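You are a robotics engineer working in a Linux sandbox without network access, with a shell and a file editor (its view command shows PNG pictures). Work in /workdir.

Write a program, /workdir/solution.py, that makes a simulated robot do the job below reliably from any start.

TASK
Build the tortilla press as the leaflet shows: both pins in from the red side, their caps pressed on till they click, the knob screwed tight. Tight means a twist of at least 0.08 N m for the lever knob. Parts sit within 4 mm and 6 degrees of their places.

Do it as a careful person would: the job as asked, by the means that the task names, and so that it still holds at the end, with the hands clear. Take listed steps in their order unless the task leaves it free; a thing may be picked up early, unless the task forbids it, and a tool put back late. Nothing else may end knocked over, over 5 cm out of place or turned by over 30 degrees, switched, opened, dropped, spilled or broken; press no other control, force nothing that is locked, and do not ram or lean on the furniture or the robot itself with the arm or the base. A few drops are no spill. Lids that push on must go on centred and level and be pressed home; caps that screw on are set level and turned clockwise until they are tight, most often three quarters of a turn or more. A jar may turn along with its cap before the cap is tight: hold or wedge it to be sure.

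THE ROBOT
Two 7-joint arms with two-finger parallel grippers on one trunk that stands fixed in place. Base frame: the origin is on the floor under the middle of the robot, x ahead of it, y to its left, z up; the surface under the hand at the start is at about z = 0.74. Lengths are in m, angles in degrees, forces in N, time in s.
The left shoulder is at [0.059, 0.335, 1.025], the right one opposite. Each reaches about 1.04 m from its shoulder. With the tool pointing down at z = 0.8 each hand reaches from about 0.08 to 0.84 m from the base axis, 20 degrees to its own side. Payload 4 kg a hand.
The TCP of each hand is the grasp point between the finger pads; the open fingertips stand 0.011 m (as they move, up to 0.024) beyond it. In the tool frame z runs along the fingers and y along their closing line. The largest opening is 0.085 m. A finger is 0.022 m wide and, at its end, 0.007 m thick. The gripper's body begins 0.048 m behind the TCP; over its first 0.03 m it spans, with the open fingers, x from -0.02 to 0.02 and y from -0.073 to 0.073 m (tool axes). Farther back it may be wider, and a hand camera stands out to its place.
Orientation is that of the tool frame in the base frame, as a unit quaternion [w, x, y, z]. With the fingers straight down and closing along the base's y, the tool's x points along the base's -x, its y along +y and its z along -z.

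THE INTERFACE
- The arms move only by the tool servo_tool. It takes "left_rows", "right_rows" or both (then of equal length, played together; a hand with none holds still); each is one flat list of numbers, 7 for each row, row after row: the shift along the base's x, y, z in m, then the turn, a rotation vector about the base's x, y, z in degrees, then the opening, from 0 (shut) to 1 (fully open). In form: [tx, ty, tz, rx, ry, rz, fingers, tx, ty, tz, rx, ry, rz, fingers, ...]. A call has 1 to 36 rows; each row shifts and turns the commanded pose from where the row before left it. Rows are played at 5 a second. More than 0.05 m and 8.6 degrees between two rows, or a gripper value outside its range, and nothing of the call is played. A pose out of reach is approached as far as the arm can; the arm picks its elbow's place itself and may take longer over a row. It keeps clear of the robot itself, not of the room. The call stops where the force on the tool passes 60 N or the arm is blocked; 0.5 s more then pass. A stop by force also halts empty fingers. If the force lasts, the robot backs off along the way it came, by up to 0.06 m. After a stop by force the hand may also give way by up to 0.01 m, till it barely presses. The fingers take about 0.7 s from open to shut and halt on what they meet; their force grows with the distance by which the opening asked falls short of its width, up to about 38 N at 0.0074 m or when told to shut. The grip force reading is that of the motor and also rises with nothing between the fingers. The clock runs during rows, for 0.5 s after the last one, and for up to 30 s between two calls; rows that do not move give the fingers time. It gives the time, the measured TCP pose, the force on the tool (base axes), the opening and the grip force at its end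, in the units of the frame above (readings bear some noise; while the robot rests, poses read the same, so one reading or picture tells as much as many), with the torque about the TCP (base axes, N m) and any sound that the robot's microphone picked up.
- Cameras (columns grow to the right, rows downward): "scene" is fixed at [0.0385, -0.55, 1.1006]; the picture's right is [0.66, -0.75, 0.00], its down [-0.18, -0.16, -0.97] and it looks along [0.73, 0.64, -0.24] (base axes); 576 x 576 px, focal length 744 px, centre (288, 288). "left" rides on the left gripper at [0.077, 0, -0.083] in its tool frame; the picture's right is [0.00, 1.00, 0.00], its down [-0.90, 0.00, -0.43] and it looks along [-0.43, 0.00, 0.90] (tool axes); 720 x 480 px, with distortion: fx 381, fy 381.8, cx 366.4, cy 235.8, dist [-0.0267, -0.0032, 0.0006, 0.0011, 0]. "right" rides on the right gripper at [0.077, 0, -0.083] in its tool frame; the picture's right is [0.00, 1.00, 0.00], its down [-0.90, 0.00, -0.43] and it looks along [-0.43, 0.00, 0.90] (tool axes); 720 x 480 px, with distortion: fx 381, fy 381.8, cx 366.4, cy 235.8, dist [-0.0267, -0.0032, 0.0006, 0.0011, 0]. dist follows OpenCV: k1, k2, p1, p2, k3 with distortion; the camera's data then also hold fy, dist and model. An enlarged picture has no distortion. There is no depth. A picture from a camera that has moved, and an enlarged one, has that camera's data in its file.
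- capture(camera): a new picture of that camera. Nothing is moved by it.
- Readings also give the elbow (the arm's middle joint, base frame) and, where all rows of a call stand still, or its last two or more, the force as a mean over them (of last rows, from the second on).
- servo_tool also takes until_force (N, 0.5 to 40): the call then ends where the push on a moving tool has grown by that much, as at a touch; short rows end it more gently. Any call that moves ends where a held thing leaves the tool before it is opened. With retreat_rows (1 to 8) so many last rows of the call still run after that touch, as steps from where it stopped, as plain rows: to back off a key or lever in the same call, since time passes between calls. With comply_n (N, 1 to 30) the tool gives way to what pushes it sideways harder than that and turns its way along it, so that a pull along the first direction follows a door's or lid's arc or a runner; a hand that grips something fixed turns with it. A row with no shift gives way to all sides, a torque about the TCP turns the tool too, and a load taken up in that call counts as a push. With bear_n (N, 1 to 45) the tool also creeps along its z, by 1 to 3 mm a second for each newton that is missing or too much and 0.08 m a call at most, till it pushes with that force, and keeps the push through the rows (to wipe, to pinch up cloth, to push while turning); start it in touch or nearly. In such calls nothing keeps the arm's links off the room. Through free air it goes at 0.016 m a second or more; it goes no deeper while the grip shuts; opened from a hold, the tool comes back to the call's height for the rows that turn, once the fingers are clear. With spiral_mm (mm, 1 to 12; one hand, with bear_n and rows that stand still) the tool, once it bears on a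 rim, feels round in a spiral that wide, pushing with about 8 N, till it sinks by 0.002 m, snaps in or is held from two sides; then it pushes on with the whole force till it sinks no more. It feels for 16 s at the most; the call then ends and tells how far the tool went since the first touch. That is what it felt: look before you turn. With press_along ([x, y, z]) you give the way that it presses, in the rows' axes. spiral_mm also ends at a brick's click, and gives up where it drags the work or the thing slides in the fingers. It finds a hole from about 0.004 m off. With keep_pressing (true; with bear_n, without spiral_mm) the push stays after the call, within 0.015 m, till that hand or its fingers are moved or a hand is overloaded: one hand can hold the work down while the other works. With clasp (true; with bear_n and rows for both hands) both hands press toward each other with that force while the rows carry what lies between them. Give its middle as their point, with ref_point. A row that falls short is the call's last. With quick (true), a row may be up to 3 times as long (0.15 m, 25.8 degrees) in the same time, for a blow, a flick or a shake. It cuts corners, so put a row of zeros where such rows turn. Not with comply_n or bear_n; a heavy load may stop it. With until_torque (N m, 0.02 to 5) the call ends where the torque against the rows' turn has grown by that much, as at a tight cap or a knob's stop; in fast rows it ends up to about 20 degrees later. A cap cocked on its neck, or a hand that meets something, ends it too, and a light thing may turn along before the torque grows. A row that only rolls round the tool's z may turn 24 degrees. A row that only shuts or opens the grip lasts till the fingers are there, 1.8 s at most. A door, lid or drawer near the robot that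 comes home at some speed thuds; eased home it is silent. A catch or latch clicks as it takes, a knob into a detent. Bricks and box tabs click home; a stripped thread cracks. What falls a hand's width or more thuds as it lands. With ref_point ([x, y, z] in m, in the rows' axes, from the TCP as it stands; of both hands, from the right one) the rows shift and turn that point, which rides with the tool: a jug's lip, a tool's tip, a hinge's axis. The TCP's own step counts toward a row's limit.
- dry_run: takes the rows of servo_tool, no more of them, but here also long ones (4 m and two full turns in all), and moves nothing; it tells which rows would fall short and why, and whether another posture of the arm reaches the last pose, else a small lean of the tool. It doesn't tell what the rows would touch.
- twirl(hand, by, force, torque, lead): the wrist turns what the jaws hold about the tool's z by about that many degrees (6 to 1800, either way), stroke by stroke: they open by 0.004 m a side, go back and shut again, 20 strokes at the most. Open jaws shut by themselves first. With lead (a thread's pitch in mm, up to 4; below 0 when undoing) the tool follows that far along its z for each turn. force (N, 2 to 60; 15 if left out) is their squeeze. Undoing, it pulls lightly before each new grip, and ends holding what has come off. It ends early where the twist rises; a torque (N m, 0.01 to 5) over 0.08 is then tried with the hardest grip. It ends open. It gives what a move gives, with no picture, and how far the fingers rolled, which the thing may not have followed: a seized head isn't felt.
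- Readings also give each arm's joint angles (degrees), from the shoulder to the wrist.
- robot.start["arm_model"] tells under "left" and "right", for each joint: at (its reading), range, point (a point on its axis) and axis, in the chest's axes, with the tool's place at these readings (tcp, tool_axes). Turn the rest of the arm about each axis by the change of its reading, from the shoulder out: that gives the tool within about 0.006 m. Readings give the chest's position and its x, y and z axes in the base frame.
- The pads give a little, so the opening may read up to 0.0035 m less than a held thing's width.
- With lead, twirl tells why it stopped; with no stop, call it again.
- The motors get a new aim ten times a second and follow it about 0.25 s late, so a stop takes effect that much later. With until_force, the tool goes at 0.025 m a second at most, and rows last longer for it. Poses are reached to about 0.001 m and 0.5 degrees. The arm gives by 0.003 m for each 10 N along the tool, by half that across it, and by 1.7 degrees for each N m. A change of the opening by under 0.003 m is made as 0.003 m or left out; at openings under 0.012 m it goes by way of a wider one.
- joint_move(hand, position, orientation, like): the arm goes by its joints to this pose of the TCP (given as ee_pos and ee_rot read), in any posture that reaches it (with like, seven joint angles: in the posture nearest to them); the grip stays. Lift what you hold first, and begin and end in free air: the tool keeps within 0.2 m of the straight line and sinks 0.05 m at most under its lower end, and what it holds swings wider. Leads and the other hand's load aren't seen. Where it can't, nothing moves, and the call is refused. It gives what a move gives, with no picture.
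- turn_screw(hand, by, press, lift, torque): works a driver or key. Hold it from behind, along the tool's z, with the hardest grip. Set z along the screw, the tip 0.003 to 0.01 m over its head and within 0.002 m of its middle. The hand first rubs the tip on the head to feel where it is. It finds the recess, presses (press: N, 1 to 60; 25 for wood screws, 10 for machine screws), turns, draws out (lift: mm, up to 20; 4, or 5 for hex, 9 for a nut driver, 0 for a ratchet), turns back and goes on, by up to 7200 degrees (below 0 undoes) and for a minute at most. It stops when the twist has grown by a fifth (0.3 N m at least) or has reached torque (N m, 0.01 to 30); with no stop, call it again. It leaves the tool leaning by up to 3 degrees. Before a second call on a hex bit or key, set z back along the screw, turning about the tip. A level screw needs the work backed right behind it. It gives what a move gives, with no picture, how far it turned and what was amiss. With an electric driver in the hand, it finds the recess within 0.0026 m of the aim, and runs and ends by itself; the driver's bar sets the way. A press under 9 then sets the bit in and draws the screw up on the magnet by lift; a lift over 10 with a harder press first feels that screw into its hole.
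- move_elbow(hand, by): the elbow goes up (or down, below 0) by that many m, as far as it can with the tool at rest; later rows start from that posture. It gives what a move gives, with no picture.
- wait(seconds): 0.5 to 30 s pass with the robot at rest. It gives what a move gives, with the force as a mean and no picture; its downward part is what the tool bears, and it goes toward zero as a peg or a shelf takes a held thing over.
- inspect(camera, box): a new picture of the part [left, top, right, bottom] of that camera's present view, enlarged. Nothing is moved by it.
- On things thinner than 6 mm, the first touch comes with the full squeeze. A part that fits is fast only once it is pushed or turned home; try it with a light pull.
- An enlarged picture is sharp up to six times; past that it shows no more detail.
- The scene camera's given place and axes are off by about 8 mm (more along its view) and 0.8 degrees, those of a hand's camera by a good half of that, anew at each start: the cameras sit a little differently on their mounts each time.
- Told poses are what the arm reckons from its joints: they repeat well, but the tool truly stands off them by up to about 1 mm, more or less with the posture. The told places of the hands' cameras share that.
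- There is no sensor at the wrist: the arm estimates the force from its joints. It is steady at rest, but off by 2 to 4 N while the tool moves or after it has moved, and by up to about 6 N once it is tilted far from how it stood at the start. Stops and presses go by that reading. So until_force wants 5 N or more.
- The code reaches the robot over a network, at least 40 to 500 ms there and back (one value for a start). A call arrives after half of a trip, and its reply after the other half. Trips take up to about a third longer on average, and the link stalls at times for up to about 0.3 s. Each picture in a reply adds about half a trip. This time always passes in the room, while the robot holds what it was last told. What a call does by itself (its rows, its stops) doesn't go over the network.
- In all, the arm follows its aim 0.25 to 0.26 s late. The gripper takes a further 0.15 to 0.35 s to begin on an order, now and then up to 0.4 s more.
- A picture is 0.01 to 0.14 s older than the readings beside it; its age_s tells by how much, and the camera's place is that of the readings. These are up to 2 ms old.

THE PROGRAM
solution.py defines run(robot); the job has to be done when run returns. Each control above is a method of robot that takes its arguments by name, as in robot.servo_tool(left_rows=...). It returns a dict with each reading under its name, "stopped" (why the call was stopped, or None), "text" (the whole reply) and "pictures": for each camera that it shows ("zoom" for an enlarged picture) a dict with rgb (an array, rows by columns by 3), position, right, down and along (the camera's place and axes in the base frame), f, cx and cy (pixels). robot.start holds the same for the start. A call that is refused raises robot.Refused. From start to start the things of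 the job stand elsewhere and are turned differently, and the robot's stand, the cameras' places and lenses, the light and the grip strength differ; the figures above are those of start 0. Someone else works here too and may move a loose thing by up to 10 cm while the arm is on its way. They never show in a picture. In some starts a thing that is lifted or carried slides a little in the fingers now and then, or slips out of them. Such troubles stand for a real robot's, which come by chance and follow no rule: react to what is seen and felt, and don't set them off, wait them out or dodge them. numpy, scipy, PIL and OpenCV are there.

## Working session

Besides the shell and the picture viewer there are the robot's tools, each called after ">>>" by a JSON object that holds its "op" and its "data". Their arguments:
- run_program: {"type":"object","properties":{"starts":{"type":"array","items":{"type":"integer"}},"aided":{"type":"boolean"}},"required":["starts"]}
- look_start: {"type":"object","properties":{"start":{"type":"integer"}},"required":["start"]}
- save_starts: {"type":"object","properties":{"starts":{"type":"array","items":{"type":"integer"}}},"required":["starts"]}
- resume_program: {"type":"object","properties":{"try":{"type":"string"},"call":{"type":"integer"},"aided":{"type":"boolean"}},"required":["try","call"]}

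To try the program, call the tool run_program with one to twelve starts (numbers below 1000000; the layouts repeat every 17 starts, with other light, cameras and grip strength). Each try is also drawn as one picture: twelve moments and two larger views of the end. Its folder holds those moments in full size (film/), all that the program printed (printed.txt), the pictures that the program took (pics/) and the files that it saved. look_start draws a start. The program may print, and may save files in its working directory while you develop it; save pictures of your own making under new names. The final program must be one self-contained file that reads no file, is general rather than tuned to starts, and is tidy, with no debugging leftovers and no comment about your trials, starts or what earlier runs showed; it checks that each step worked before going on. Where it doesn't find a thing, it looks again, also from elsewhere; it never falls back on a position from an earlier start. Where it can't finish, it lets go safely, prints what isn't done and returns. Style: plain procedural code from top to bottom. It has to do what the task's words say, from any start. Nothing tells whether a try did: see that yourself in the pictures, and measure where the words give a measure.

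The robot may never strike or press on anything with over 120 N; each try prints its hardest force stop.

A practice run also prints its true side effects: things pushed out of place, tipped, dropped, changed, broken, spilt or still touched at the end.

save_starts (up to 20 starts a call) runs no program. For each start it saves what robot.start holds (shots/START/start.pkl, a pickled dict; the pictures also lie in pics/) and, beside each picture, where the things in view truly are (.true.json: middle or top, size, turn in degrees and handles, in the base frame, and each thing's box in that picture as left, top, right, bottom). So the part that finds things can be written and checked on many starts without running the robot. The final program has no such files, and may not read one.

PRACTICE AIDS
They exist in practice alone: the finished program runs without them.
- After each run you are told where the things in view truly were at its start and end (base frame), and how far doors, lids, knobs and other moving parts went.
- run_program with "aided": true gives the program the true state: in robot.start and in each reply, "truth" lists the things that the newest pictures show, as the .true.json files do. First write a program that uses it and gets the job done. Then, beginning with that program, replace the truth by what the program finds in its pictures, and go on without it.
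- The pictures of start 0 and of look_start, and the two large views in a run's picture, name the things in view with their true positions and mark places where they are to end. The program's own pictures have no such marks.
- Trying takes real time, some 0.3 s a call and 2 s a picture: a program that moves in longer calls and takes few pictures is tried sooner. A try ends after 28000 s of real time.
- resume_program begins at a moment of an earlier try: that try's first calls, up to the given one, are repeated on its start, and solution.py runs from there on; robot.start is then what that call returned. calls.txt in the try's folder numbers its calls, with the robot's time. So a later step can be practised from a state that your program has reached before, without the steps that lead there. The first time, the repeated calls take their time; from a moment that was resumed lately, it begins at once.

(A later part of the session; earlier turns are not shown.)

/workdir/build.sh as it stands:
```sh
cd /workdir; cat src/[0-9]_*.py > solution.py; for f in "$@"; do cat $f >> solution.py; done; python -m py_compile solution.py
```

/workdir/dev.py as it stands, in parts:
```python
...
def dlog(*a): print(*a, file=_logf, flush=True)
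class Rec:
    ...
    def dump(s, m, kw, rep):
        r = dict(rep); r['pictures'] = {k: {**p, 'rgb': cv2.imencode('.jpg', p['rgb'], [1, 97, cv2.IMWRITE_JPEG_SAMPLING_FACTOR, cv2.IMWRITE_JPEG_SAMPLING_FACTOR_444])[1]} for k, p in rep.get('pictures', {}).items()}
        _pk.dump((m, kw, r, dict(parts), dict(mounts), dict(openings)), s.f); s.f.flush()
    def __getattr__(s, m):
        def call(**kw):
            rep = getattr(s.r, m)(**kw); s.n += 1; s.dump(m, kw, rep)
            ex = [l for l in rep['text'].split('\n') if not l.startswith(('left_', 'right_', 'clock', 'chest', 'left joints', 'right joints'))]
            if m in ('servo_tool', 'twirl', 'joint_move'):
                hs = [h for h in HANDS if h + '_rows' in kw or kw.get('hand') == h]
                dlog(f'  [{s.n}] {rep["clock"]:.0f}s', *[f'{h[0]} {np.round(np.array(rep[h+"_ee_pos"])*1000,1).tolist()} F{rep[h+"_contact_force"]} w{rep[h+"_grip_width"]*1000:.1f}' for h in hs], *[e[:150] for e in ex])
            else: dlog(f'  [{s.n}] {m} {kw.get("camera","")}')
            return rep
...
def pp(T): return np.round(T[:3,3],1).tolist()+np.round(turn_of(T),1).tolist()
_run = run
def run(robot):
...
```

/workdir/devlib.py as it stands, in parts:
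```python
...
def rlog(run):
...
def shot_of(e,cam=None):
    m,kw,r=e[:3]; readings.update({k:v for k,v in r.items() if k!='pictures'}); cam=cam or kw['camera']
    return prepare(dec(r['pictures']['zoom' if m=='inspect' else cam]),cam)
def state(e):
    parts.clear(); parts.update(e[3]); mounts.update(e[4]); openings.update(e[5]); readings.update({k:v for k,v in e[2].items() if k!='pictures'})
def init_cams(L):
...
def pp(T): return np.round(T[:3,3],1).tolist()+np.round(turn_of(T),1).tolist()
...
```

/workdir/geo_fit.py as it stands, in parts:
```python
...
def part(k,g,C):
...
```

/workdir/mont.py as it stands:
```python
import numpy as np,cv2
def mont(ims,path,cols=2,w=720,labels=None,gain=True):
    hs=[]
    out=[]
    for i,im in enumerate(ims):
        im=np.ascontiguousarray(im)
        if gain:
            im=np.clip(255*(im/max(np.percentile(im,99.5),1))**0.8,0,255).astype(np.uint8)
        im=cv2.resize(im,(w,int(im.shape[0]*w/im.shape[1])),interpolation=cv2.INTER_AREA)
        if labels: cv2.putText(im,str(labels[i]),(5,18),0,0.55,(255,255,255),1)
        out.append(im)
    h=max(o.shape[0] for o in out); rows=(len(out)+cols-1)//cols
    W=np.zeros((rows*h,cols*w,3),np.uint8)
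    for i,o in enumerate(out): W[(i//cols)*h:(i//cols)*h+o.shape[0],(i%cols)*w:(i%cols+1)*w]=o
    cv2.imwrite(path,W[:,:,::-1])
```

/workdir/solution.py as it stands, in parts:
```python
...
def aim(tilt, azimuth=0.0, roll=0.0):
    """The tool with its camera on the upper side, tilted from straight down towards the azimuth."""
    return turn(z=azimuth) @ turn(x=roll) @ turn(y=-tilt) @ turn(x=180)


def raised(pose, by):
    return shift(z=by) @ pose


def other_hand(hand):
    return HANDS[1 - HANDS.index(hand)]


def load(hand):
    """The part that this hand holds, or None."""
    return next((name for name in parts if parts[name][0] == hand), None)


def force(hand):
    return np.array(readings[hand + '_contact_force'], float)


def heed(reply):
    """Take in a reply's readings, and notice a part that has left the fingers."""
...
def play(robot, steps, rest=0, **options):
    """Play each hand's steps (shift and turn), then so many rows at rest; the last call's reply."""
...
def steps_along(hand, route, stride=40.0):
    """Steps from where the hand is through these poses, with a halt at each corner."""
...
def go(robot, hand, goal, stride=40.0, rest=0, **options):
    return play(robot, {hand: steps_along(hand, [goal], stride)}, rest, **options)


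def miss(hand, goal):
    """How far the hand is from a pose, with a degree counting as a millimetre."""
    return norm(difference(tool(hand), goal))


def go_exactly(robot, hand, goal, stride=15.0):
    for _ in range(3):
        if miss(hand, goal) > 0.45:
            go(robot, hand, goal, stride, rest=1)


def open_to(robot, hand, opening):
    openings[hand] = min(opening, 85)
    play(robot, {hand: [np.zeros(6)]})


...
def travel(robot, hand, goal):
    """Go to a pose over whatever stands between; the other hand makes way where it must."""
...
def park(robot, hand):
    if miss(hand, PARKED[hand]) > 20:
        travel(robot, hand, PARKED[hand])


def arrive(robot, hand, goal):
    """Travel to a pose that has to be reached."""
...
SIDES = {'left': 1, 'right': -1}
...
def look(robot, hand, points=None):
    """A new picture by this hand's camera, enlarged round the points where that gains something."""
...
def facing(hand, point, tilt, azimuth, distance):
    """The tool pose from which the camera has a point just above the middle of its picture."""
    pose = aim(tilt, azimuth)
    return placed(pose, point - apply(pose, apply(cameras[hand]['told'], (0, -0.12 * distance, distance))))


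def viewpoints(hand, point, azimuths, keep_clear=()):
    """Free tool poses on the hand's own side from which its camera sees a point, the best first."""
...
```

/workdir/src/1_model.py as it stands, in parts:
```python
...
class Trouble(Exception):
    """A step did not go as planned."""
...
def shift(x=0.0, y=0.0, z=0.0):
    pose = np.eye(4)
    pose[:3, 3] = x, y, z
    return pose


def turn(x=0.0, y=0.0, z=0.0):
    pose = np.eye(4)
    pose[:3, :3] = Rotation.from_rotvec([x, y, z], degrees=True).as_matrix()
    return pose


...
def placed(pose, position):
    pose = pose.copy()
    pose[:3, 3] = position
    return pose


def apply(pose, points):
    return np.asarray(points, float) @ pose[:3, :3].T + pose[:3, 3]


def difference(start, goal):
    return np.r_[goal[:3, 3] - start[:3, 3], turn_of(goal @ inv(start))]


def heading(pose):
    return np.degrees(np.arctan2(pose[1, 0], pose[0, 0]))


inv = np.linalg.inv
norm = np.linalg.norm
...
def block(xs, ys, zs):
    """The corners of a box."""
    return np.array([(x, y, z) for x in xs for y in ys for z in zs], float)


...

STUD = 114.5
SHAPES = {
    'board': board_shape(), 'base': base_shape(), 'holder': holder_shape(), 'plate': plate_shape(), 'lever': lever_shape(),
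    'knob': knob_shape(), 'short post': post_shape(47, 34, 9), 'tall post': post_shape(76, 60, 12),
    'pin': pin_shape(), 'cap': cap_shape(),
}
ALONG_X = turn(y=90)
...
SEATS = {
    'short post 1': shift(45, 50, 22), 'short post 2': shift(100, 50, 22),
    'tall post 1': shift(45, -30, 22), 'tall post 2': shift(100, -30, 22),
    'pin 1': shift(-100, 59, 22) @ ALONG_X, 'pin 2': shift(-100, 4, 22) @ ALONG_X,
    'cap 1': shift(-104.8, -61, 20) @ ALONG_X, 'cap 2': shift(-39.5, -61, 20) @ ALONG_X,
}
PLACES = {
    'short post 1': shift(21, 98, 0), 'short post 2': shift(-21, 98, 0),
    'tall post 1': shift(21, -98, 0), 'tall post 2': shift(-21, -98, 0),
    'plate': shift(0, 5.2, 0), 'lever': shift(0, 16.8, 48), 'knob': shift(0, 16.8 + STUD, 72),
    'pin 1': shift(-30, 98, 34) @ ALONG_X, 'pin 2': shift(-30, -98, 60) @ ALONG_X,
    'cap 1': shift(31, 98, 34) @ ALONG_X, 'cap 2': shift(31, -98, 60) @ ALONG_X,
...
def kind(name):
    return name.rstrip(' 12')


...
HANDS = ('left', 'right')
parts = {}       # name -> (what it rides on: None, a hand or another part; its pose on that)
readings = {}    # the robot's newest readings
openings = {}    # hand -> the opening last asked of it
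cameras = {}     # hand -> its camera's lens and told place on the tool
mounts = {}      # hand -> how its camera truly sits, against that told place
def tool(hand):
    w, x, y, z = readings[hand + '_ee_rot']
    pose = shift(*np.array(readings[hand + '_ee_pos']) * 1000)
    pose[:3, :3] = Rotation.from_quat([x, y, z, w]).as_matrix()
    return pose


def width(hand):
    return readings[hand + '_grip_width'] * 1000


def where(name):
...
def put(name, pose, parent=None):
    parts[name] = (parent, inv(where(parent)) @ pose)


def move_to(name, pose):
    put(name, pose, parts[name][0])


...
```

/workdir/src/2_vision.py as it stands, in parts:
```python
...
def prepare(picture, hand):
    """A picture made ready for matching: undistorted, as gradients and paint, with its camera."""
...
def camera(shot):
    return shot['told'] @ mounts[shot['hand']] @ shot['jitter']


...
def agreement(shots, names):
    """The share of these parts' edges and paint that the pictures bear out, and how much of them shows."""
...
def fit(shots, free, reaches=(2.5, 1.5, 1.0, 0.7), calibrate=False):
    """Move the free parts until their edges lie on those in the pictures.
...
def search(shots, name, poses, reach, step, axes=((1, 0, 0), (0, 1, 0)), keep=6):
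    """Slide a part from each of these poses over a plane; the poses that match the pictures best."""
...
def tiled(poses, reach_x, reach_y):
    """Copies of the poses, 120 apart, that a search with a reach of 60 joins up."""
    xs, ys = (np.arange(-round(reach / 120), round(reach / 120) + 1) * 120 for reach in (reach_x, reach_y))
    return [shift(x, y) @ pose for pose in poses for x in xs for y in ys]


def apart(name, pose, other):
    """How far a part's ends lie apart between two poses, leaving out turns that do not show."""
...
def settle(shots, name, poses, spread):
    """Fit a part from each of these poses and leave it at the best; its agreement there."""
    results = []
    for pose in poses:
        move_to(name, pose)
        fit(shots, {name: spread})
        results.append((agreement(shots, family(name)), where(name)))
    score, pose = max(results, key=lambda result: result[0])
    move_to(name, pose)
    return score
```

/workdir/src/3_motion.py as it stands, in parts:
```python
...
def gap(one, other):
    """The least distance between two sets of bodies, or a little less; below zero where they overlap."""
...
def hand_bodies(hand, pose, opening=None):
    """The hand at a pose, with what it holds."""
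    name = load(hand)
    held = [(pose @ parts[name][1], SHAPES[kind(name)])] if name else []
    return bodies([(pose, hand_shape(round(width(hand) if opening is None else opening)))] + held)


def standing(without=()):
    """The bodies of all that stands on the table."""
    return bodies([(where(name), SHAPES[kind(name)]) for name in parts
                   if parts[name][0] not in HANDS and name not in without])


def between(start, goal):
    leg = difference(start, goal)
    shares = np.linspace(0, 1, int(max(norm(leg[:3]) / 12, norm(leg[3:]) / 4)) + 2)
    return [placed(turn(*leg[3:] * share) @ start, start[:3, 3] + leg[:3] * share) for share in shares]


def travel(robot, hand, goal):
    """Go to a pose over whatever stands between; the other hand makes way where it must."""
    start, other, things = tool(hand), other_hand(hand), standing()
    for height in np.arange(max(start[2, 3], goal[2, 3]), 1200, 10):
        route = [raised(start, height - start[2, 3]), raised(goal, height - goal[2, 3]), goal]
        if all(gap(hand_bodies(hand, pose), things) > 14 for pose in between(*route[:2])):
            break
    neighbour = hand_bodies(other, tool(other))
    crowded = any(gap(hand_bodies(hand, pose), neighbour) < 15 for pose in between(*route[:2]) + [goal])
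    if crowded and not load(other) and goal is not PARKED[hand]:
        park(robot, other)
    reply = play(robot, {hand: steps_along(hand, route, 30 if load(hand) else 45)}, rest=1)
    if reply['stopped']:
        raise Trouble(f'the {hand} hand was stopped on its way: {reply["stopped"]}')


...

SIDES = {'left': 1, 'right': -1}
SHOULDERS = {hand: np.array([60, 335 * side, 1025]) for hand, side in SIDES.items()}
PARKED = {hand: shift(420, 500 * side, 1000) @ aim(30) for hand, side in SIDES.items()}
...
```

```bash
cd /workdir && cat > src/4_finding.py <<'E'


# ---------------------------------------------------------------- finding and measuring

SURE = 0.62                             # the agreement from which a part counts as seen
FLAT = [5, 5, 0.4, 0.1, 0.1, 3]         # how far a part that lies on the board may be off
LOOSE = [3, 3, 1.5, 1.5, 1.5, 3]        # and one that rests in or on another


def corners_of(name, pose=None, margin=0):
    """The corners of a box round a part."""
    points = apply(where(name) if pose is None else pose, np.vstack(SHAPES[kind(name)]['corners']))
    return block(*zip(points.min(axis=0) - margin, points.max(axis=0) + margin))


def middle_of(name):
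    return corners_of(name).mean(axis=0)


def turned(pose, angles):
    """A pose turned about the upright through its origin by each of these angles."""
    return [placed(turn(z=angle) @ pose, pose[:3, 3]) for angle in angles]


def wake(robot):
    """Note the cameras, and turn both hands so that their cameras are on the far side."""
    heed(robot.start)
    for hand in HANDS:
        openings[hand], mounts[hand] = 85, np.eye(4)
        shot = prepare(robot.start['pictures'][hand], hand)
        cameras[hand] = {key: shot[key] for key in ('hand', 'lens', 'size', 'jitter')}
        cameras[hand]['told'] = inv(tool(hand)) @ shot['told']
    play(robot, {hand: steps_along(hand, [shift(480, 300 * side, 1030) @ aim(0, -80 * side)])
                 for hand, side in SIDES.items()})


def overviews(robot):
    """Pairs of pictures of the whole table top, each pair from another place."""
    for x, y, tilt in ((680, 190, 25), (640, 250, 45), (740, 160, 25)):
        play(robot, {hand: steps_along(hand, [facing(hand, (x, 30 + y * side, BOARD), tilt, 0, 340)])
                     for hand, side in SIDES.items()}, rest=1)
        yield [look(robot, hand) for hand in HANDS]


def calibrate(robot, shots):
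    """Measure how the cameras sit on the hands, from pictures of the base from several sides."""
    base, shots = where('base'), list(shots)
    for hand in HANDS:
        park(robot, other_hand(hand))
        for tilt, azimuth in ((70, 0), (74, 70), (45, 90)):
            travel(robot, hand, facing(hand, base[:3, 3], tilt, -SIDES[hand] * azimuth, 300))
            shots.append(look(robot, hand))
    good = []
    for shot in shots:
        candidates = search([shot], 'base', turned(base, (-2, -1, 0, 1, 2)), 27, 3)
        if settle([shot], 'base', candidates, [6, 6, 6, 0.7, 0.7, 1.5]) > 0.5:
            shot['jitter'] = inv(camera(shot)) @ base @ inv(where('base')) @ camera(shot)
            good.append(shot)
    put('base', shift(*base[:2, 3], BOARD + 26) @ turn(z=heading(base)))
    if any(sum(shot['hand'] == hand for shot in good) < 3 for hand in HANDS):
        raise Trouble('the base is not seen well enough to check the cameras')
    fit(good, {'base': [8, 8, 0.5, 0.05, 0.05, 2]}, calibrate=True)


def survey(robot):
    """Find the base, check the cameras on it, and find the rest of the kit round it."""
    wake(robot)
    put('base', shift(700, 0, BOARD + 26))
    poses = tiled(turned(where('base'), range(-21, 22, 3)), 120, 240)
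    for shots in overviews(robot):
        candidates = search(shots, 'base', poses, 60, 5)
        if any(settle([shot], 'base', candidates, [5, 5, 5, 0.3, 0.3, 3]) > SURE for shot in shots):
            break
    else:
        raise Trouble('the base is not found')
    put('board', shift(*where('base')[:2, 3], BOARD) @ turn(z=heading(where('base'))))
    calibrate(robot, shots)
    put('board', where('base') @ shift(z=-26))
    fresh = overviews(robot)
    for name in ('holder', 'plate', 'lever', 'knob'):
        put(name, where('board'))
        parts.update({seated: ('holder', seat) for seated, seat in SEATS.items() if name == 'holder'})
        poses = tiled(turned(where('board'), (0,) if name == 'knob' else (-6, -3, 0, 3, 6)), 120, 360)
        while settle(shots, name, search(shots, name, poses, 60, 4, keep=8), FLAT) < SURE:
            shots = next(fresh, None)
            if shots is None:
                raise Trouble(f'the {name} is not found')


def still_there(shots, name):
    """Measure a resting part afresh near where it was; whether it is there."""
    before, carrier = dict(parts), parts[name][0]
    if carrier:
        settle(shots, carrier, [where(carrier)], FLAT)
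    candidates = [where(name)] + search(shots, name, turned(where(name), (-4, 0, 4)), 10, 1.5, keep=2)
    if settle(shots, name, candidates, LOOSE if carrier else FLAT) > SURE:
        return True
    parts.update(before)
    return False


def find_again(robot, hand, name):
    """Look for a part that is no longer where it was, from above and then from other sides."""
    name = 'holder' if parts[name][0] == 'holder' else name
    last = where(name)
    poses = tiled(turned(last, (0,) if name == 'knob' else range(-45, 46, 3)), 120, 120)
    for tilt, azimuth in ((30, 0), (55, 40), (60, 0)):
        travel(robot, hand, facing(hand, middle_of(name), tilt, -SIDES[hand] * azimuth, 330))
        shots = [look(robot, hand)]
        if settle(shots, name, search(shots, name, poses, 60, 4, keep=10), FLAT) > SURE:
            return
        move_to(name, last)
    raise Trouble(f'the {name} is not found again')


def measure_base(shots):
    """Measure where the base stands now; whether it is seen."""
    last = where('base')
    if settle(shots, 'base', [last], FLAT) > SURE:
        return True
    if settle(shots, 'base', search(shots, 'base', turned(last, range(-12, 13, 2)), 40, 3), FLAT) > SURE:
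        return True
    move_to('base', last)
    return False


def measure_held(shots, name):
    """Measure how a part sits in the fingers, where it can only slide and turn between the pads."""
    hand, seat = parts[name]
    pose, closing = tool(hand), abs(inv(seat)[:3, 1])
    pads = pose @ shift(z=12)
    poses = [pads @ turn(y=angle) @ inv(pads) @ where(name) for angle in range(-24, 25, 4)]
    candidates = [where(name)] + search(shots, name, poses, 12, 1.5, axes=pose[:3, [0, 2]].T, keep=3)
    if settle(shots, name, candidates, np.r_[3 - 2.3 * closing, 0.8 + 4 * closing]) > SURE:
        return True
    parts[name] = (hand, seat)
    return False
E
cat > src/5_steps.py <<'E'


# ---------------------------------------------------------------- the steps

# For each kind of part: the hand that sets it, the tool's pose on it and its width between the pads.
GRIPS = {
    'short post': ('right', shift(z=33) @ aim(38) @ shift(z=-12), 32),
    'tall post': ('right', shift(z=62) @ aim(25) @ shift(z=-12), 32),
    'plate': ('left', shift(0, 7, 50) @ aim(12, -90), 22),
    'lever': ('left', shift(0, 4, 31) @ aim(12, -90), 22),
    'pin': ('right', inv(ALONG_X) @ shift(-25, 0, 9) @ aim(55), 20),
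    'cap': ('right', inv(ALONG_X) @ shift(10.6, 0, 20.8) @ aim(20), 20),
    'knob': ('left', shift(z=36) @ aim(0, -45), 32),
}
# Where each kind halts to be measured on its way in, from its place and in the base's axes.
HALTS = {
    'short post': [(0, 0, 34), (0, 0, 20)],
    'tall post': [(0, 0, 34), (0, 0, 20)],
    'plate': [(0, -5, 90), (0, -5, 33)],
    'lever': [(0, 0, 50), (0, 0, 33)],
    'pin': [(-92, 0, 0), (-79, 0, 0)],
    'cap': [(32, 0, 0), (20, 0, 0)],
    'knob': [(0, 0, 30), (0, 0, 16)],
}
# From which sides the other hand watches, the best first.
WATCH = {'short post': (60, 40, 80), 'tall post': (60, 40, 80), 'plate': (55, 35, 75), 'lever': (45, 25, 65),
         'pin': (60, 75, 45), 'cap': (80, 70, 90), 'knob': (50, 30, 70)}


def feel(robot, hand, goal, limit=7):
    """Go gently to a pose until something is in the way; how far it still is."""
    left = norm(difference(tool(hand), goal)[:3])
    for _ in range(4):
        before, stopped = left, go(robot, hand, goal, stride=5, until_force=limit)['stopped']
        left = norm(difference(tool(hand), goal)[:3])
        if not stopped or before - left < 1.5:
            break
    return left


def take(robot, name):
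    """Pick a part up, looking at it on the way down and again before the fingers close."""
    hand, grip, size = GRIPS[kind(name)]
    for _ in range(5):
        openings[hand] = size + 20
        arrive(robot, hand, raised(where(name) @ grip, 50))
        if not still_there([look(robot, hand, corners_of(name, margin=25))], name):
            find_again(robot, hand, name)
            continue
        go(robot, hand, raised(where(name) @ grip, 45))
        blocked = feel(robot, hand, where(name) @ grip) > 3
        if blocked or not still_there([look(robot, hand)], name) or miss(hand, where(name) @ grip) > 5:
            continue
        go_exactly(robot, hand, where(name) @ grip)
        open_to(robot, hand, 0)
        if -2.5 < width(hand) - size < 1.2:
            put(name, tool(hand) @ inv(grip), hand)
            go(robot, hand, raised(tool(hand), 24), stride=8)
            return
        open_to(robot, hand, size + 20)
    raise Trouble(f'the {name} cannot be gripped')


def goal_for(name, offset=(0, 0, 0)):
    """The tool pose that brings a held part to its place, or this far from it."""
    roll = turn(z=25 if name == 'cap 1' else 0)
    return where('base') @ shift(*offset) @ PLACES[name] @ roll @ inv(parts[name][1])


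def region(name):
    """The stretch of the press where a part goes in."""
    place = where('base') @ PLACES[name]
    return np.vstack([corners_of(name, place, 22), corners_of(name, margin=8)])


def watch(robot, name, skip=0):
    """Send the free hand to where it sees a part go in."""
    hand = GRIPS[kind(name)][0]
    observer = other_hand(hand)
    keep_clear = [goal_for(name, offset) for offset in HALTS[kind(name)] + [(0, 0, 0)]] if load(hand) else []
    poses = list(viewpoints(observer, region(name).mean(axis=0), WATCH[kind(name)], keep_clear))
    if not poses:
        raise Trouble(f'there is no place from which to watch the {name}')
    openings[observer] = 85
    if miss(observer, poses[skip % len(poses)]) > 12:
        travel(robot, observer, poses[skip % len(poses)])


def measure(robot, name, whole=False):
    """Measure a held part against the press, with both cameras and from another side if need be."""
    hand = parts[name][0]
    observer = other_hand(hand)
    for attempt in range(4):
        if attempt:
            watch(robot, name, attempt)
        shots = [look(robot, observer, region(name))]
        if (whole or attempt) and not measure_base([look(robot, observer)]):
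            continue
        if measure_base(shots) and measure_held(shots + [look(robot, hand, corners_of(name, margin=15))], name):
            return
    raise Trouble(f'the {name} is not seen against the press')


def line_up(robot, name):
    """Bring a held part just before its place, measuring it at each halt."""
    hand, halts = parts[name][0], HALTS[kind(name)]
    arrive(robot, hand, goal_for(name, halts[0]))
    watch(robot, name)
    measure(robot, name, whole=True)
    go(robot, hand, goal_for(name, halts[0]), stride=10)
    for _ in range(3):
        go_exactly(robot, hand, goal_for(name, halts[1]), stride=10)
        measure(robot, name)
        if miss(hand, goal_for(name, halts[1])) < 1.5:
            break
    go_exactly(robot, hand, goal_for(name, halts[1]))


def set_down(robot, name):
    """Lower a post, the plate or the lever into its place; whether it got there."""
    hand, (x, y, _) = parts[name][0], HALTS[kind(name)][1]
    if y and (feel(robot, hand, goal_for(name, (x, y, 8))) > 2 or feel(robot, hand, goal_for(name, (0, 0, 4))) > 2):
        return False
    return feel(robot, hand, goal_for(name, (0, 0, -1))) < 3


def push_pin(robot, name):
    """Push a pin through in stages, watching that the press stays put; whether it got there."""
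    hand = parts[name][0]
    for distance in (-62, -45, -22, -0.5):
        base = where('base')
        if feel(robot, hand, goal_for(name, (distance, 0, 0))) > 2:
            return False
        measure_base([look(robot, other_hand(hand), region(name))])
        if norm(difference(base @ PLACES[name], where('base') @ PLACES[name])[:3]) > 2:
            return False
    return True


def press_cap(robot, name):
    """Back the pin's head with the left fingertips and press the cap on; whether it clicked."""
    pin = name.replace('cap', 'pin')
    axis = where('base')[:3, 0]
    backing = where('base') @ PLACES[pin] @ inv(ALONG_X) @ shift(-14) @ aim(68) @ shift(-9, 0, -24)
    openings['left'] = 0
    arrive(robot, 'left', shift(*-14 * axis) @ backing)
    feel(robot, 'left', shift(*-1.0 * axis) @ backing)
    lines = {hand: tool(hand) for hand in HANDS}
    rest = {hand: force(hand) for hand in HANDS}
    asked = {hand: np.zeros(6) for hand in HANDS}
    clicked = False
    for _ in range(45):
        steps = {hand: difference(tool(hand), lines[hand]) for hand in HANDS}
        steps['right'][:3] -= axis * (axis @ steps['right'][:3] + 2)
        reply = play(robot, {hand: [steps[hand]] for hand in HANDS})
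        for hand in HANDS:
            asked[hand] += steps[hand]
        clicked = 'click' in reply['text']
        if clicked or reply['stopped'] or axis @ (force('right') - rest['right']) > 50:
            break
        if axis @ difference(goal_for(name), tool('right'))[:3] < -6:
            break
    strain = {hand: asked[hand] - difference(lines[hand], tool(hand)) for hand in HANDS}
    play(robot, {hand: [-strain[hand] / 8] * 8 for hand in HANDS})
    go(robot, 'left', shift(*-25 * axis) @ tool('left'))
    return clicked


def screw_knob(robot, name):
    """Set the knob on the stud and turn it tight; whether the twist rose."""
    hand = parts[name][0]
    feel(robot, hand, goal_for(name), limit=6)
    put(name, where(name), 'base')
    for _ in range(4):
        reply = heed(robot.twirl(hand=hand, by=720, force=20, torque=0.15, lead=1))
        if reply['stopped']:
            return True
    return False


def let_go(robot, name):
    hand, _, size = GRIPS[kind(name)]
    put(name, where(name), 'base')
    open_to(robot, hand, size + 16)
    go(robot, hand, raised(tool(hand) @ shift(z=-12), 35), stride=15)


def in_place(robot, name):
    """Whether a part that was let go sits in its place."""
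    observer = other_hand(GRIPS[kind(name)][0])
    for attempt in range(3):
        if attempt or kind(name) == 'cap':
            watch(robot, name, attempt)
        shots = [look(robot, observer, region(name))]
        if measure_base(shots) and still_there(shots, name):
            return apart(name, where(name), where('base') @ PLACES[name]) < 3
    return False


def mount(robot, name):
    """Take a part, set it in its place and see that it sits there."""
    insert = {'pin': push_pin, 'cap': press_cap, 'knob': screw_knob}.get(kind(name), set_down)
    take(robot, name)
    hand = parts[name][0]
    for _ in range(3):
        line_up(robot, name)
        if insert(robot, name):
            break
        go(robot, hand, goal_for(name, HALTS[kind(name)][0]), stride=8)
    else:
        raise Trouble(f'the {name} does not go in')
    let_go(robot, name)
    if not in_place(robot, name):
        raise Trouble(f'the {name} is not in its place')


ORDER = ('short post 1', 'short post 2', 'tall post 1', 'tall post 2', 'plate', 'pin 1', 'cap 1',
         'lever', 'pin 2', 'cap 2', 'knob')


def run(robot):
    survey(robot)
    for name in ORDER:
        mount(robot, name)
    for hand in HANDS:
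        park(robot, hand)
E
python - <<'E'
s=open('/workdir/src/1_model.py').read()
s=s.replace("STUD = 114.5\n","BOARD = 748     # the height of the board's top\nSTUD = 114.5    # from the lever's middle to its stud\n")
open('/workdir/src/1_model.py','w').write(s)
s=open('/workdir/src/2_vision.py').read()
s=s.replace('''    """Fit a part from each of these poses and leave it at the best; its agreement there."""''','''    """Fit a part from each of these poses and leave it at the best, favouring the first; its agreement."""''')
s=s.replace("    score, pose = max(results, key=lambda result: result[0])\n","    score, pose = max(results, key=lambda result: result[0] + 0.03 * (result is results[0]))\n")
open('/workdir/src/2_vision.py','w').write(s)
s=open('/workdir/dev.py').read()
a=s.index('_run = run')
s=s[:a]+'''def _wrap(fn, show):
    f = globals()[fn]
    def g(*a, **k):
        r = f(*a, **k); show(r, *a, **k); return r
    globals()[fn] = g
def _rel(n):
    p, T = parts[n]
    if p in HANDS: return 'inhand', pp(GRIPS[kind(n)][1] @ T)
    if p == 'base': return 'off', pp(inv(PLACES[n]) @ T)
    return 'at', pp(where(n))
_wrap('settle', lambda r, shots, n, *a, **k: dlog('    settle', n, round(r, 2), *_rel(n)))
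_wrap('feel', lambda r, *a, **k: dlog('    feel left', round(r, 1)))
_mount = mount
def mount(robot, name):
    dlog('== mount', name, 'after call', robot.n); _mount(robot, name)
_run = run
def run(robot):
    robot = Rec(robot)
    try:
        if 'RESUME' in globals(): resumed(robot)
        else: _run(robot)
    except Exception:
        import traceback; dlog(traceback.format_exc()); print(traceback.format_exc()[-600:])
def restore(robot, d, n):
    L = []
    with open(f'/workdir/runs/{d}/log.pkl', 'rb') as f:
        while True:
            try: L.append(_pk.load(f))
            except EOFError: break
    e = [e for e in L if e[6] == n + 1][0]
    parts.update(e[3]); mounts.update(e[4]); openings.update([e for e in L if e[6] == n][0][5]); cameras.update(e[7]); robot.n = n
    for x in L:
        if x[6] <= n: readings.update({k: v for k, v in x[2].items() if k != 'pictures'})
    heed(robot.wait(seconds=0.5))
'''
s=s.replace("dict(openings)), s.f)","dict(openings), s.n, dict(cameras)), s.f)")
open('/workdir/dev.py','w').write(s)
s=open('/workdir/devlib.py').read()
s=s.replace("openings.update(e[5]);","openings.update(e[5]); cameras.update(e[7]);")
open('/workdir/devlib.py','w').write(s)
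E
sh build.sh dev.py
```

```text
(no output)
```

>>> {"op": "run_program", "data": {"starts": [2]}}

```text
start 2: the program ran to its end; ended at 78 s after 30 calls; force stops 0; side effects: tp short1 is still touched; picture: runs/012_start2/film.png
truly, at the start (base frame, m): press base middle [0.71, 0.07, 0.761], turned -90.0 degrees; short press post middle [0.78, -0.13, 0.785], turned -90.0 degrees; short press post middle [0.725, -0.13, 0.785], turned -90.0 degrees; tall press post middle [0.78, -0.21, 0.8], turned -90.0 degrees; tall press post middle [0.725, -0.21, 0.8], turned -90.0 degrees; press plate middle [0.725, 0.326, 0.772], turned -90.0 degrees; press lever middle [0.59, 0.282, 0.766], turned -90.0 degrees; hinge pin middle [0.61, -0.121, 0.77], turned -90.0 degrees; hinge pin middle [0.61, -0.176, 0.77], turned -90.0 degrees; pin cap middle [0.649, -0.241, 0.768], turned -90.0 degrees; pin cap middle [0.584, -0.241, 0.768], turned -90.0 degrees; lever knob middle [0.58, -0.045, 0.766], turned -90.0 degrees; press kit board middle [0.68, 0.07, 0.744], turned -90.0 degrees; parts holder middle [0.68, -0.18, 0.76], turned -90.0 degrees
truly, at the end (base frame, m): press base middle [0.71, 0.07, 0.761], turned -90.0 degrees; short press post middle [0.78, -0.13, 0.785], turned -90.0 degrees; short press post middle [0.728, 0.037, 0.823], turned -90.0 degrees; tall press post middle [0.78, -0.21, 0.8], turned -90.0 degrees; tall press post middle [0.725, -0.21, 0.8], turned -90.0 degrees; press plate middle [0.725, 0.326, 0.772], turned -90.0 degrees; press lever middle [0.59, 0.281, 0.766], turned -90.0 degrees; hinge pin middle [0.611, -0.121, 0.77], turned -90.0 degrees; hinge pin middle [0.611, -0.176, 0.77], turned -90.0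 degrees; pin cap middle [0.649, -0.241, 0.768], turned -90.0 degrees; pin cap middle [0.584, -0.241, 0.768], turned -90.0 degrees; lever knob middle [0.58, -0.045, 0.766], turned -90.0 degrees; press kit board middle [0.68, 0.07, 0.744], turned -90.0 degrees; parts holder middle [0.68, -0.18, 0.76], turned -90.0 degrees; press leaflet middle [0.957, -0.031, 0.873], turned -97.0 degrees
~~~~~^^^^^^^^^^^^^
  File "solution.py", line 1206, in mount
    dlog('== mount', name, 'after call', robot.n); _mount(robot, name)
                                                   ~~~~~~^^^^^^^^^^^^^
  File "solution.py", line 1147, in mount
    line_up(robot, name)
    ~~~~~~~^^^^^^^^^^^^^
  File "solution.py", line 1048, in line_up
    arrive(robot, hand, goal_for(name, halts[0]))
    ~~~~~~^^^^^^^^^^^^^^^^^^^^^^^^^^^^^^^^^^^^^^^
  File "solution.py", line 759, in arrive
    raise Trouble(f'the {hand} hand cannot reach its place')
<run_path>.Trouble: the right hand cannot reach its place
```

```bash
cd /workdir && sed -i "s/print(traceback.format_exc()\[-600:\])/print(traceback.format_exc()[-120:])/" dev.py && grep -v "settle base" runs/012_start2/dev.txt | sed -n '12,60p' | cut -c1-220; wc -l src/*
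```

```text
  [12] 31s l [420.2, 499.6, 1000.4] F[1.2, 0.9, -0.3] w85.3
  [13] 38s r [524.8, 74.0, 857.2] F[2.5, -1.0, 5.1] w85.3
  [14] capture right
  [15] 43s r [644.6, -104.4, 843.8] F[0.9, -0.2, 3.5] w85.3
  [16] capture right
  [17] 46s r [709.4, -54.8, 927.0] F[1.4, -1.4, 1.3] w85.3
  [18] capture right
    settle holder 0.86 at [680.8, -179.9, 747.9, -0.0, 0.0, -0.1]
    settle plate 0.83 at [725.5, 310.3, 747.8, -0.0, 0.0, -0.1]
    settle lever 0.84 at [590.7, 281.5, 747.9, 0.0, 0.0, 0.0]
    settle knob 0.81 at [580.4, -45.4, 748.1, 0.0, 0.0, -0.0]
== mount short post 1 after call 18
  [19] 63s r [718.8, -131.0, 862.4] F[2.5, -1.3, 2.1] w52.4
  [20] inspect right
    settle holder 0.96 at [681.0, -180.2, 747.8, -0.0, 0.0, 0.1]
    settle short post 1 0.94 at [726.0, -130.1, 770.4, -0.0, 0.0, 0.3]
  [21] 64s r [718.3, -130.1, 857.8] F[0.8, -1.4, 2.6] w52.4
  [22] 67s r [718.3, -130.1, 812.3] F[1.6, -0.8, 2.4] w52.4
    feel left 0.6
  [23] capture right
    settle holder 0.96 at [680.8, -179.7, 747.6, -0.0, 0.0, -0.1]
    settle short post 1 0.94 at [726.0, -129.8, 770.5, -0.0, -0.0, -0.1]
  [24] 68s r [719.1, -130.7, 813.7] F[0.8, -0.9, 1.7] w52.4
  [25] 70s r [718.6, -129.3, 812.7] F[1.8, -1.2, 2.6] w52.4
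  [26] 71s r [718.6, -129.4, 812.9] F[1.7, -1.2, 2.7] w52.4
  [27] 72s r [718.1, -129.7, 813.4] F[1.9, -1.3, 2.1] w31.9
  [28] 74s r [718.6, -129.1, 837.0] F[0.6, -0.9, 1.0] w31.9
  [29] 76s r [721.7, 36.4, 849.8] F[1.9, -1.7, 2.0] w31.9 right hand out of reach, approached as far as the arm can: row 8 (row 8: joint 7 at its end (1 is at the shoulder); short by 0.013 m and 0.0 degrees)
  [30] 78s r [721.5, 37.9, 851.3] F[2.6, -1.5, 2.3] w31.9 right hand out of reach, approached as far as the arm can: row 3 (row 3: joint 7 at its end (1 is at the shoulder); short by 0.025 m and 0.0 degrees)
Traceback (most recent call last):
  File "solution.py", line 1212, in run
    else: _run(robot)
          ~~~~^^^^^^^
  File "solution.py", line 1165, in run
    mount(robot, name)
    ~~~~~^^^^^^^^^^^^^
  File "solution.py", line 1206, in mount
    dlog('== mount', name, 'after call', robot.n); _mount(robot, name)
                                                   ~~~~~~^^^^^^^^^^^^^
  File "solution.py", line 1147, in mount
    line_up(robot, name)
    ~~~~~~~^^^^^^^^^^^^^
  File "solution.py", line 1048, in line_up
    arrive(robot, hand, goal_for(name, halts[0]))
    ~~~~~~^^^^^^^^^^^^^^^^^^^^^^^^^^^^^^^^^^^^^^^
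  File "solution.py", line 759, in arrive
    raise Trouble(f'the {hand} hand cannot reach its place')
<run_path>.Trouble: the right hand cannot reach its place

  296 src/1_model.py
  313 src/2_vision.py
  195 src/3_motion.py
  137 src/4_finding.py
  226 src/5_steps.py
 1167 total
```

```bash
cd /workdir && cat > t2.py <<'E'
from devlib import *
L=rlog(sys.argv[1])
for e in L:
    if e[0] in('servo_tool','start') and (e[0]=='start' or sys.argv[2]+'_rows' in e[1]): print(e[6],e[2][sys.argv[2]+'_ee_pos'],e[2][sys.argv[2]+'_joint angles'],e[2][sys.argv[2]+'_elbow'])
E
python t2.py 012 right | sed -n '1,9p;16,17p'; python t2.py 012 left; python - <<'E'
import pickle
L=pickle.load(open('/workdir/runs/006_start1/views.pkl','rb'))
for l in L[:12:2]: print(l[0],l[3]['right_ee_pos'],l[3]['right_joint angles'],l[3]['right_elbow'])
E
```

```text
0 [0.4157, -0.1965, 1.0919] [-29.2, 21.9, -71.5, 86.3, 20.8, 86.6, 137.7] [0.188, -0.412, 1.417]
1 [0.4799, -0.3008, 1.0285] [-24.8, 21.5, -40.7, 88.8, 14.1, 75.2, 62.2] [0.193, -0.3992, 1.4181]
2 [0.607, -0.1589, 0.9818] [13.4, 25.0, -12.8, 93.2, 23.5, 41.5, -38.5] [0.2331, -0.2951, 1.4072]
5 [0.4196, -0.5006, 0.9999] [-43.5, 1.0, -3.8, 123.4, -32.2, 36.1, 62.6] [0.0609, -0.339, 1.446]
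13 [0.5248, 0.074, 0.8572] [42.3, 64.0, -37.5, 106.4, -60.9, -92.2, 29.0] [0.3431, -0.0821, 1.213]
15 [0.6446, -0.1044, 0.8438] [-8.3, 62.2, -2.8, 96.5, 84.7, -68.1, -21.7] [0.4271, -0.389, 1.2211]
17 [0.7094, -0.0548, 0.927] [9.3, 57.7, 11.4, 51.7, 123.6, -77.1, -76.5] [0.413, -0.2781, 1.249]
19 [0.7188, -0.131, 0.8624] [54.5, 54.4, 55.7, 93.8, 104.3, -25.2, -143.6] [0.2671, -0.0529, 1.2648]
21 [0.7183, -0.1301, 0.8578] [54.2, 54.8, 55.6, 93.4, 104.8, -26.0, -143.7] [0.2702, -0.053, 1.2628]
29 [0.7217, 0.0364, 0.8498] [69.5, 83.1, 93.7, 72.7, 93.1, -57.6, -175.8] [0.2181, 0.0581, 1.0689]
30 [0.7215, 0.0379, 0.8513] [69.5, 84.0, 95.5, 72.5, 91.9, -59.0, -176.1] [0.2179, 0.0579, 1.063]
0 [0.5041, 0.2022, 1.0544] [-3.5, 24.1, -30.3, 77.7, 12.0, 81.3, 153.6] [0.228, 0.3469, 1.41]
1 [0.4791, 0.3004, 1.0291] [-3.0, 16.7, -9.3, 90.1, 2.8, 73.3, 73.2] [0.18, 0.3421, 1.428]
2 [0.6085, 0.2192, 0.9832] [21.4, 21.7, 9.4, 97.4, 3.4, 36.7, -15.3] [0.2079, 0.278, 1.4151]
6 [0.5229, 0.0747, 0.857] [85.1, 61.0, 40.0, 133.1, -43.9, -45.9, -30.5] [0.0991, -0.0379, 1.225]
8 [0.6437, 0.2548, 0.8452] [5.1, 75.2, 50.6, 89.8, 68.5, -115.9, -32.5] [0.4671, 0.3018, 1.127]
10 [0.7085, 0.2043, 0.928] [7.4, 62.1, 44.2, 51.7, 101.3, -99.2, -62.1] [0.4319, 0.289, 1.2171]
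12 [0.4202, 0.4996, 1.0004] [46.9, 13.6, 102.3, 125.2, 128.4, -50.5, -94.7] [0.1409, 0.262, 1.432]
post0 above [0.7187, -0.1292, 0.8817] [28.6, 41.6, 8.9, 91.4, 35.8, 15.0, -56.2] [0.3092, -0.2, 1.3389]
post0 over [0.7248, 0.1679, 0.8404] [47.9, 67.5, 5.3, 41.3, 30.2, 47.7, -62.8] [0.3249, -0.0449, 1.185]
post1 above [0.7729, -0.1288, 0.882] [22.7, 46.7, 3.4, 80.0, 31.4, 19.8, -47.4] [0.3451, -0.2172, 1.313]
post1 over [0.6824, 0.1676, 0.8402] [52.3, 62.6, 8.8, 52.9, 30.8, 42.9, -68.6] [0.2931, -0.037, 1.217]
post2 above [0.7198, -0.2088, 0.9115] [6.7, 40.6, -10.7, 79.5, 20.8, 37.6, -27.3] [0.3318, -0.303, 1.345]
post2 over [0.7259, -0.0283, 0.8704] [26.9, 51.9, -5.3, 63.5, 23.1, 44.8, -42.9] [0.358, -0.1851, 1.2848]
```

```bash
cd /workdir && python - <<'E'
s=open('src/3_motion.py').read()
a=s.index('def travel('); b=s.index('SIDES = {')
s=s[:a]+'''def swing(robot, hand, pose):
    """Go to a pose in free air by the joints, ending with the elbow up and the wrist unwound."""
    x, y, z, w = Rotation.from_matrix(pose[:3, :3]).as_quat().tolist()
    try:
        return heed(robot.joint_move(hand=hand, position=(pose[:3, 3] / 1000).tolist(), orientation=[w, x, y, z], like=EASY))
    except robot.Refused:
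        return go(robot, hand, pose)


def travel(robot, hand, goal, unwind=False):
    """Go to a pose over whatever stands between; the other hand makes way where it must."""
    start, other, things = tool(hand), other_hand(hand), standing()
    unwind = unwind or (not load(hand) and norm(difference(start, goal)[3:]) > 12)
    for height in np.arange(max(start[2, 3], goal[2, 3]), 1200, 10):
        route = [raised(start, height - start[2, 3]), raised(goal, height - goal[2, 3]), goal]
        if all(gap(hand_bodies(hand, pose), things) > (60 if unwind else 14) for pose in between(*route[:2])):
            break
    neighbour = hand_bodies(other, tool(other))
    crowded = any(gap(hand_bodies(hand, pose), neighbour) < 15 for pose in between(*route[:2]) + [goal])
    if crowded and not load(other) and goal is not PARKED[hand]:
        park(robot, other)
    if unwind:
        check(go(robot, hand, route[0], stride=45))
        check(swing(robot, hand, route[1]))
        route = [goal]
    check(play(robot, {hand: steps_along(hand, route, 30 if load(hand) else 45)}, rest=1))


def check(reply):
    if reply['stopped']:
        raise Trouble(f'a hand was stopped on its way ({reply["stopped"]})')


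def park(robot, hand):
    if miss(hand, PARKED[hand]) > 20:
        travel(robot, hand, PARKED[hand])


def arrive(robot, hand, goal):
    """Travel to a pose that has to be reached, if need be in another posture and with more room."""
    travel(robot, hand, goal)
    if miss(hand, goal) > 5:
        if not load(other_hand(hand)):
            park(robot, other_hand(hand))
        travel(robot, hand, goal, unwind=True)
    if miss(hand, goal) > 5:
        raise Trouble(f'the {hand} hand cannot reach its place')


EASY = [0, 45, 0, 85, 0, 10, 0]     # joint angles with the elbow up and the wrist in the middle of its range
'''+s[b:]
s=s.replace('''    for _ in range(3):
        if miss(hand, goal) > 0.45:
            go(robot, hand, goal, stride, rest=1)
''','''    """Go to a pose, then take out most of what the arm is still off by."""
    if miss(hand, goal) > 1.5:
        go(robot, hand, goal, stride, rest=1)
    for _ in range(2):
        if 0.6 < miss(hand, goal) < 5:
            play(robot, {hand: [0.6 * difference(tool(hand), goal)]}, rest=1)
''')
open('src/3_motion.py','w').write(s)
s=open('dev.py').read()
s=s.replace('''w{rep[h+"_grip_width"]*1000:.1f}' for''','''w{rep[h+"_grip_width"]*1000:.1f}' + (f' q{np.round(rep[h+"_joint angles"]).astype(int).tolist()}' if m == 'joint_move' or len(kw.get(h + '_rows', ())) > 70 else '') for''')
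s=s.replace("            rep = getattr(s.r, m)(**kw);","            try: rep = getattr(s.r, m)(**kw)\n            except s.Refused as e: dlog('  REFUSED', m, str(e)[:200]); raise\n           ")
open('dev.py','w').write(s)
E
sh build.sh dev.py
```

```text
(no output)
```

>>> {"op": "run_program", "data": {"starts": [2]}}

```text
start 2: the program ran to its end; ended at 455 s after 272 calls; force stops 0; side effects: tp cap1 is still touched; picture: runs/013_start2/film.png
truly, at the start (base frame, m): press base middle [0.71, 0.07, 0.761], turned -90.0 degrees; short press post middle [0.78, -0.13, 0.785], turned -90.0 degrees; short press post middle [0.725, -0.13, 0.785], turned -90.0 degrees; tall press post middle [0.78, -0.21, 0.8], turned -90.0 degrees; tall press post middle [0.725, -0.21, 0.8], turned -90.0 degrees; press plate middle [0.725, 0.326, 0.772], turned -90.0 degrees; press lever middle [0.59, 0.282, 0.766], turned -90.0 degrees; hinge pin middle [0.61, -0.121, 0.77], turned -90.0 degrees; hinge pin middle [0.61, -0.176, 0.77], turned -90.0 degrees; pin cap middle [0.649, -0.241, 0.768], turned -90.0 degrees; pin cap middle [0.584, -0.241, 0.768], turned -90.0 degrees; lever knob middle [0.58, -0.045, 0.766], turned -90.0 degrees; press kit board middle [0.68, 0.07, 0.744], turned -90.0 degrees; parts holder middle [0.68, -0.18, 0.76], turned -90.0 degrees
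truly, at the end (base frame, m): press base middle [0.729, 0.073, 0.761], turned -95.0 degrees; short press post middle [0.714, 0.171, 0.794], turned -95.0 degrees; short press post middle [0.756, 0.169, 0.798], turned -94.0 degrees; tall press post middle [0.699, -0.022, 0.804], turned -95.0 degrees; tall press post middle [0.741, -0.026, 0.804], turned -95.0 degrees; press plate middle [0.731, 0.093, 0.803], turned -92.0 degrees; press lever middle [0.59, 0.282, 0.766], turned -90.0 degrees; hinge pin middle [0.733, 0.169, 0.815], turned -90.0 degrees; hinge pin middle [0.611, -0.176, 0.77], turned -90.0 degrees; pin cap middle [0.649, -0.241, 0.768], turned -90.0 degrees; pin cap middle [0.773, 0.168, 0.819], turned -87.0 degrees; lever knob middle [0.58, -0.045, 0.766], turned -90.0 degrees; press kit board middle [0.68, 0.07, 0.744], turned -90.0 degrees; press leaflet middle [0.957, -0.031, 0.873], turned -97.0 degrees; parts holder middle [0.68, -0.18, 0.76], turned -90.0 degrees; orange t-shirt middle [0.907, 0.555, 0.773], its own corners (two of the hem, then the upper outer ends) [[0.941, 0.457, 0.743], [0.947, 0.545, 0.741], [0.981, 0.622, 0.744], [0.813, 0.519, 0.741]], the middle of its top edge [0.867, 0.648, 0.751], 23% lying open
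was stopped on its way (stopped in row 3 (right hand): the arm was blocked; the commanded pose is now the measured one)
```

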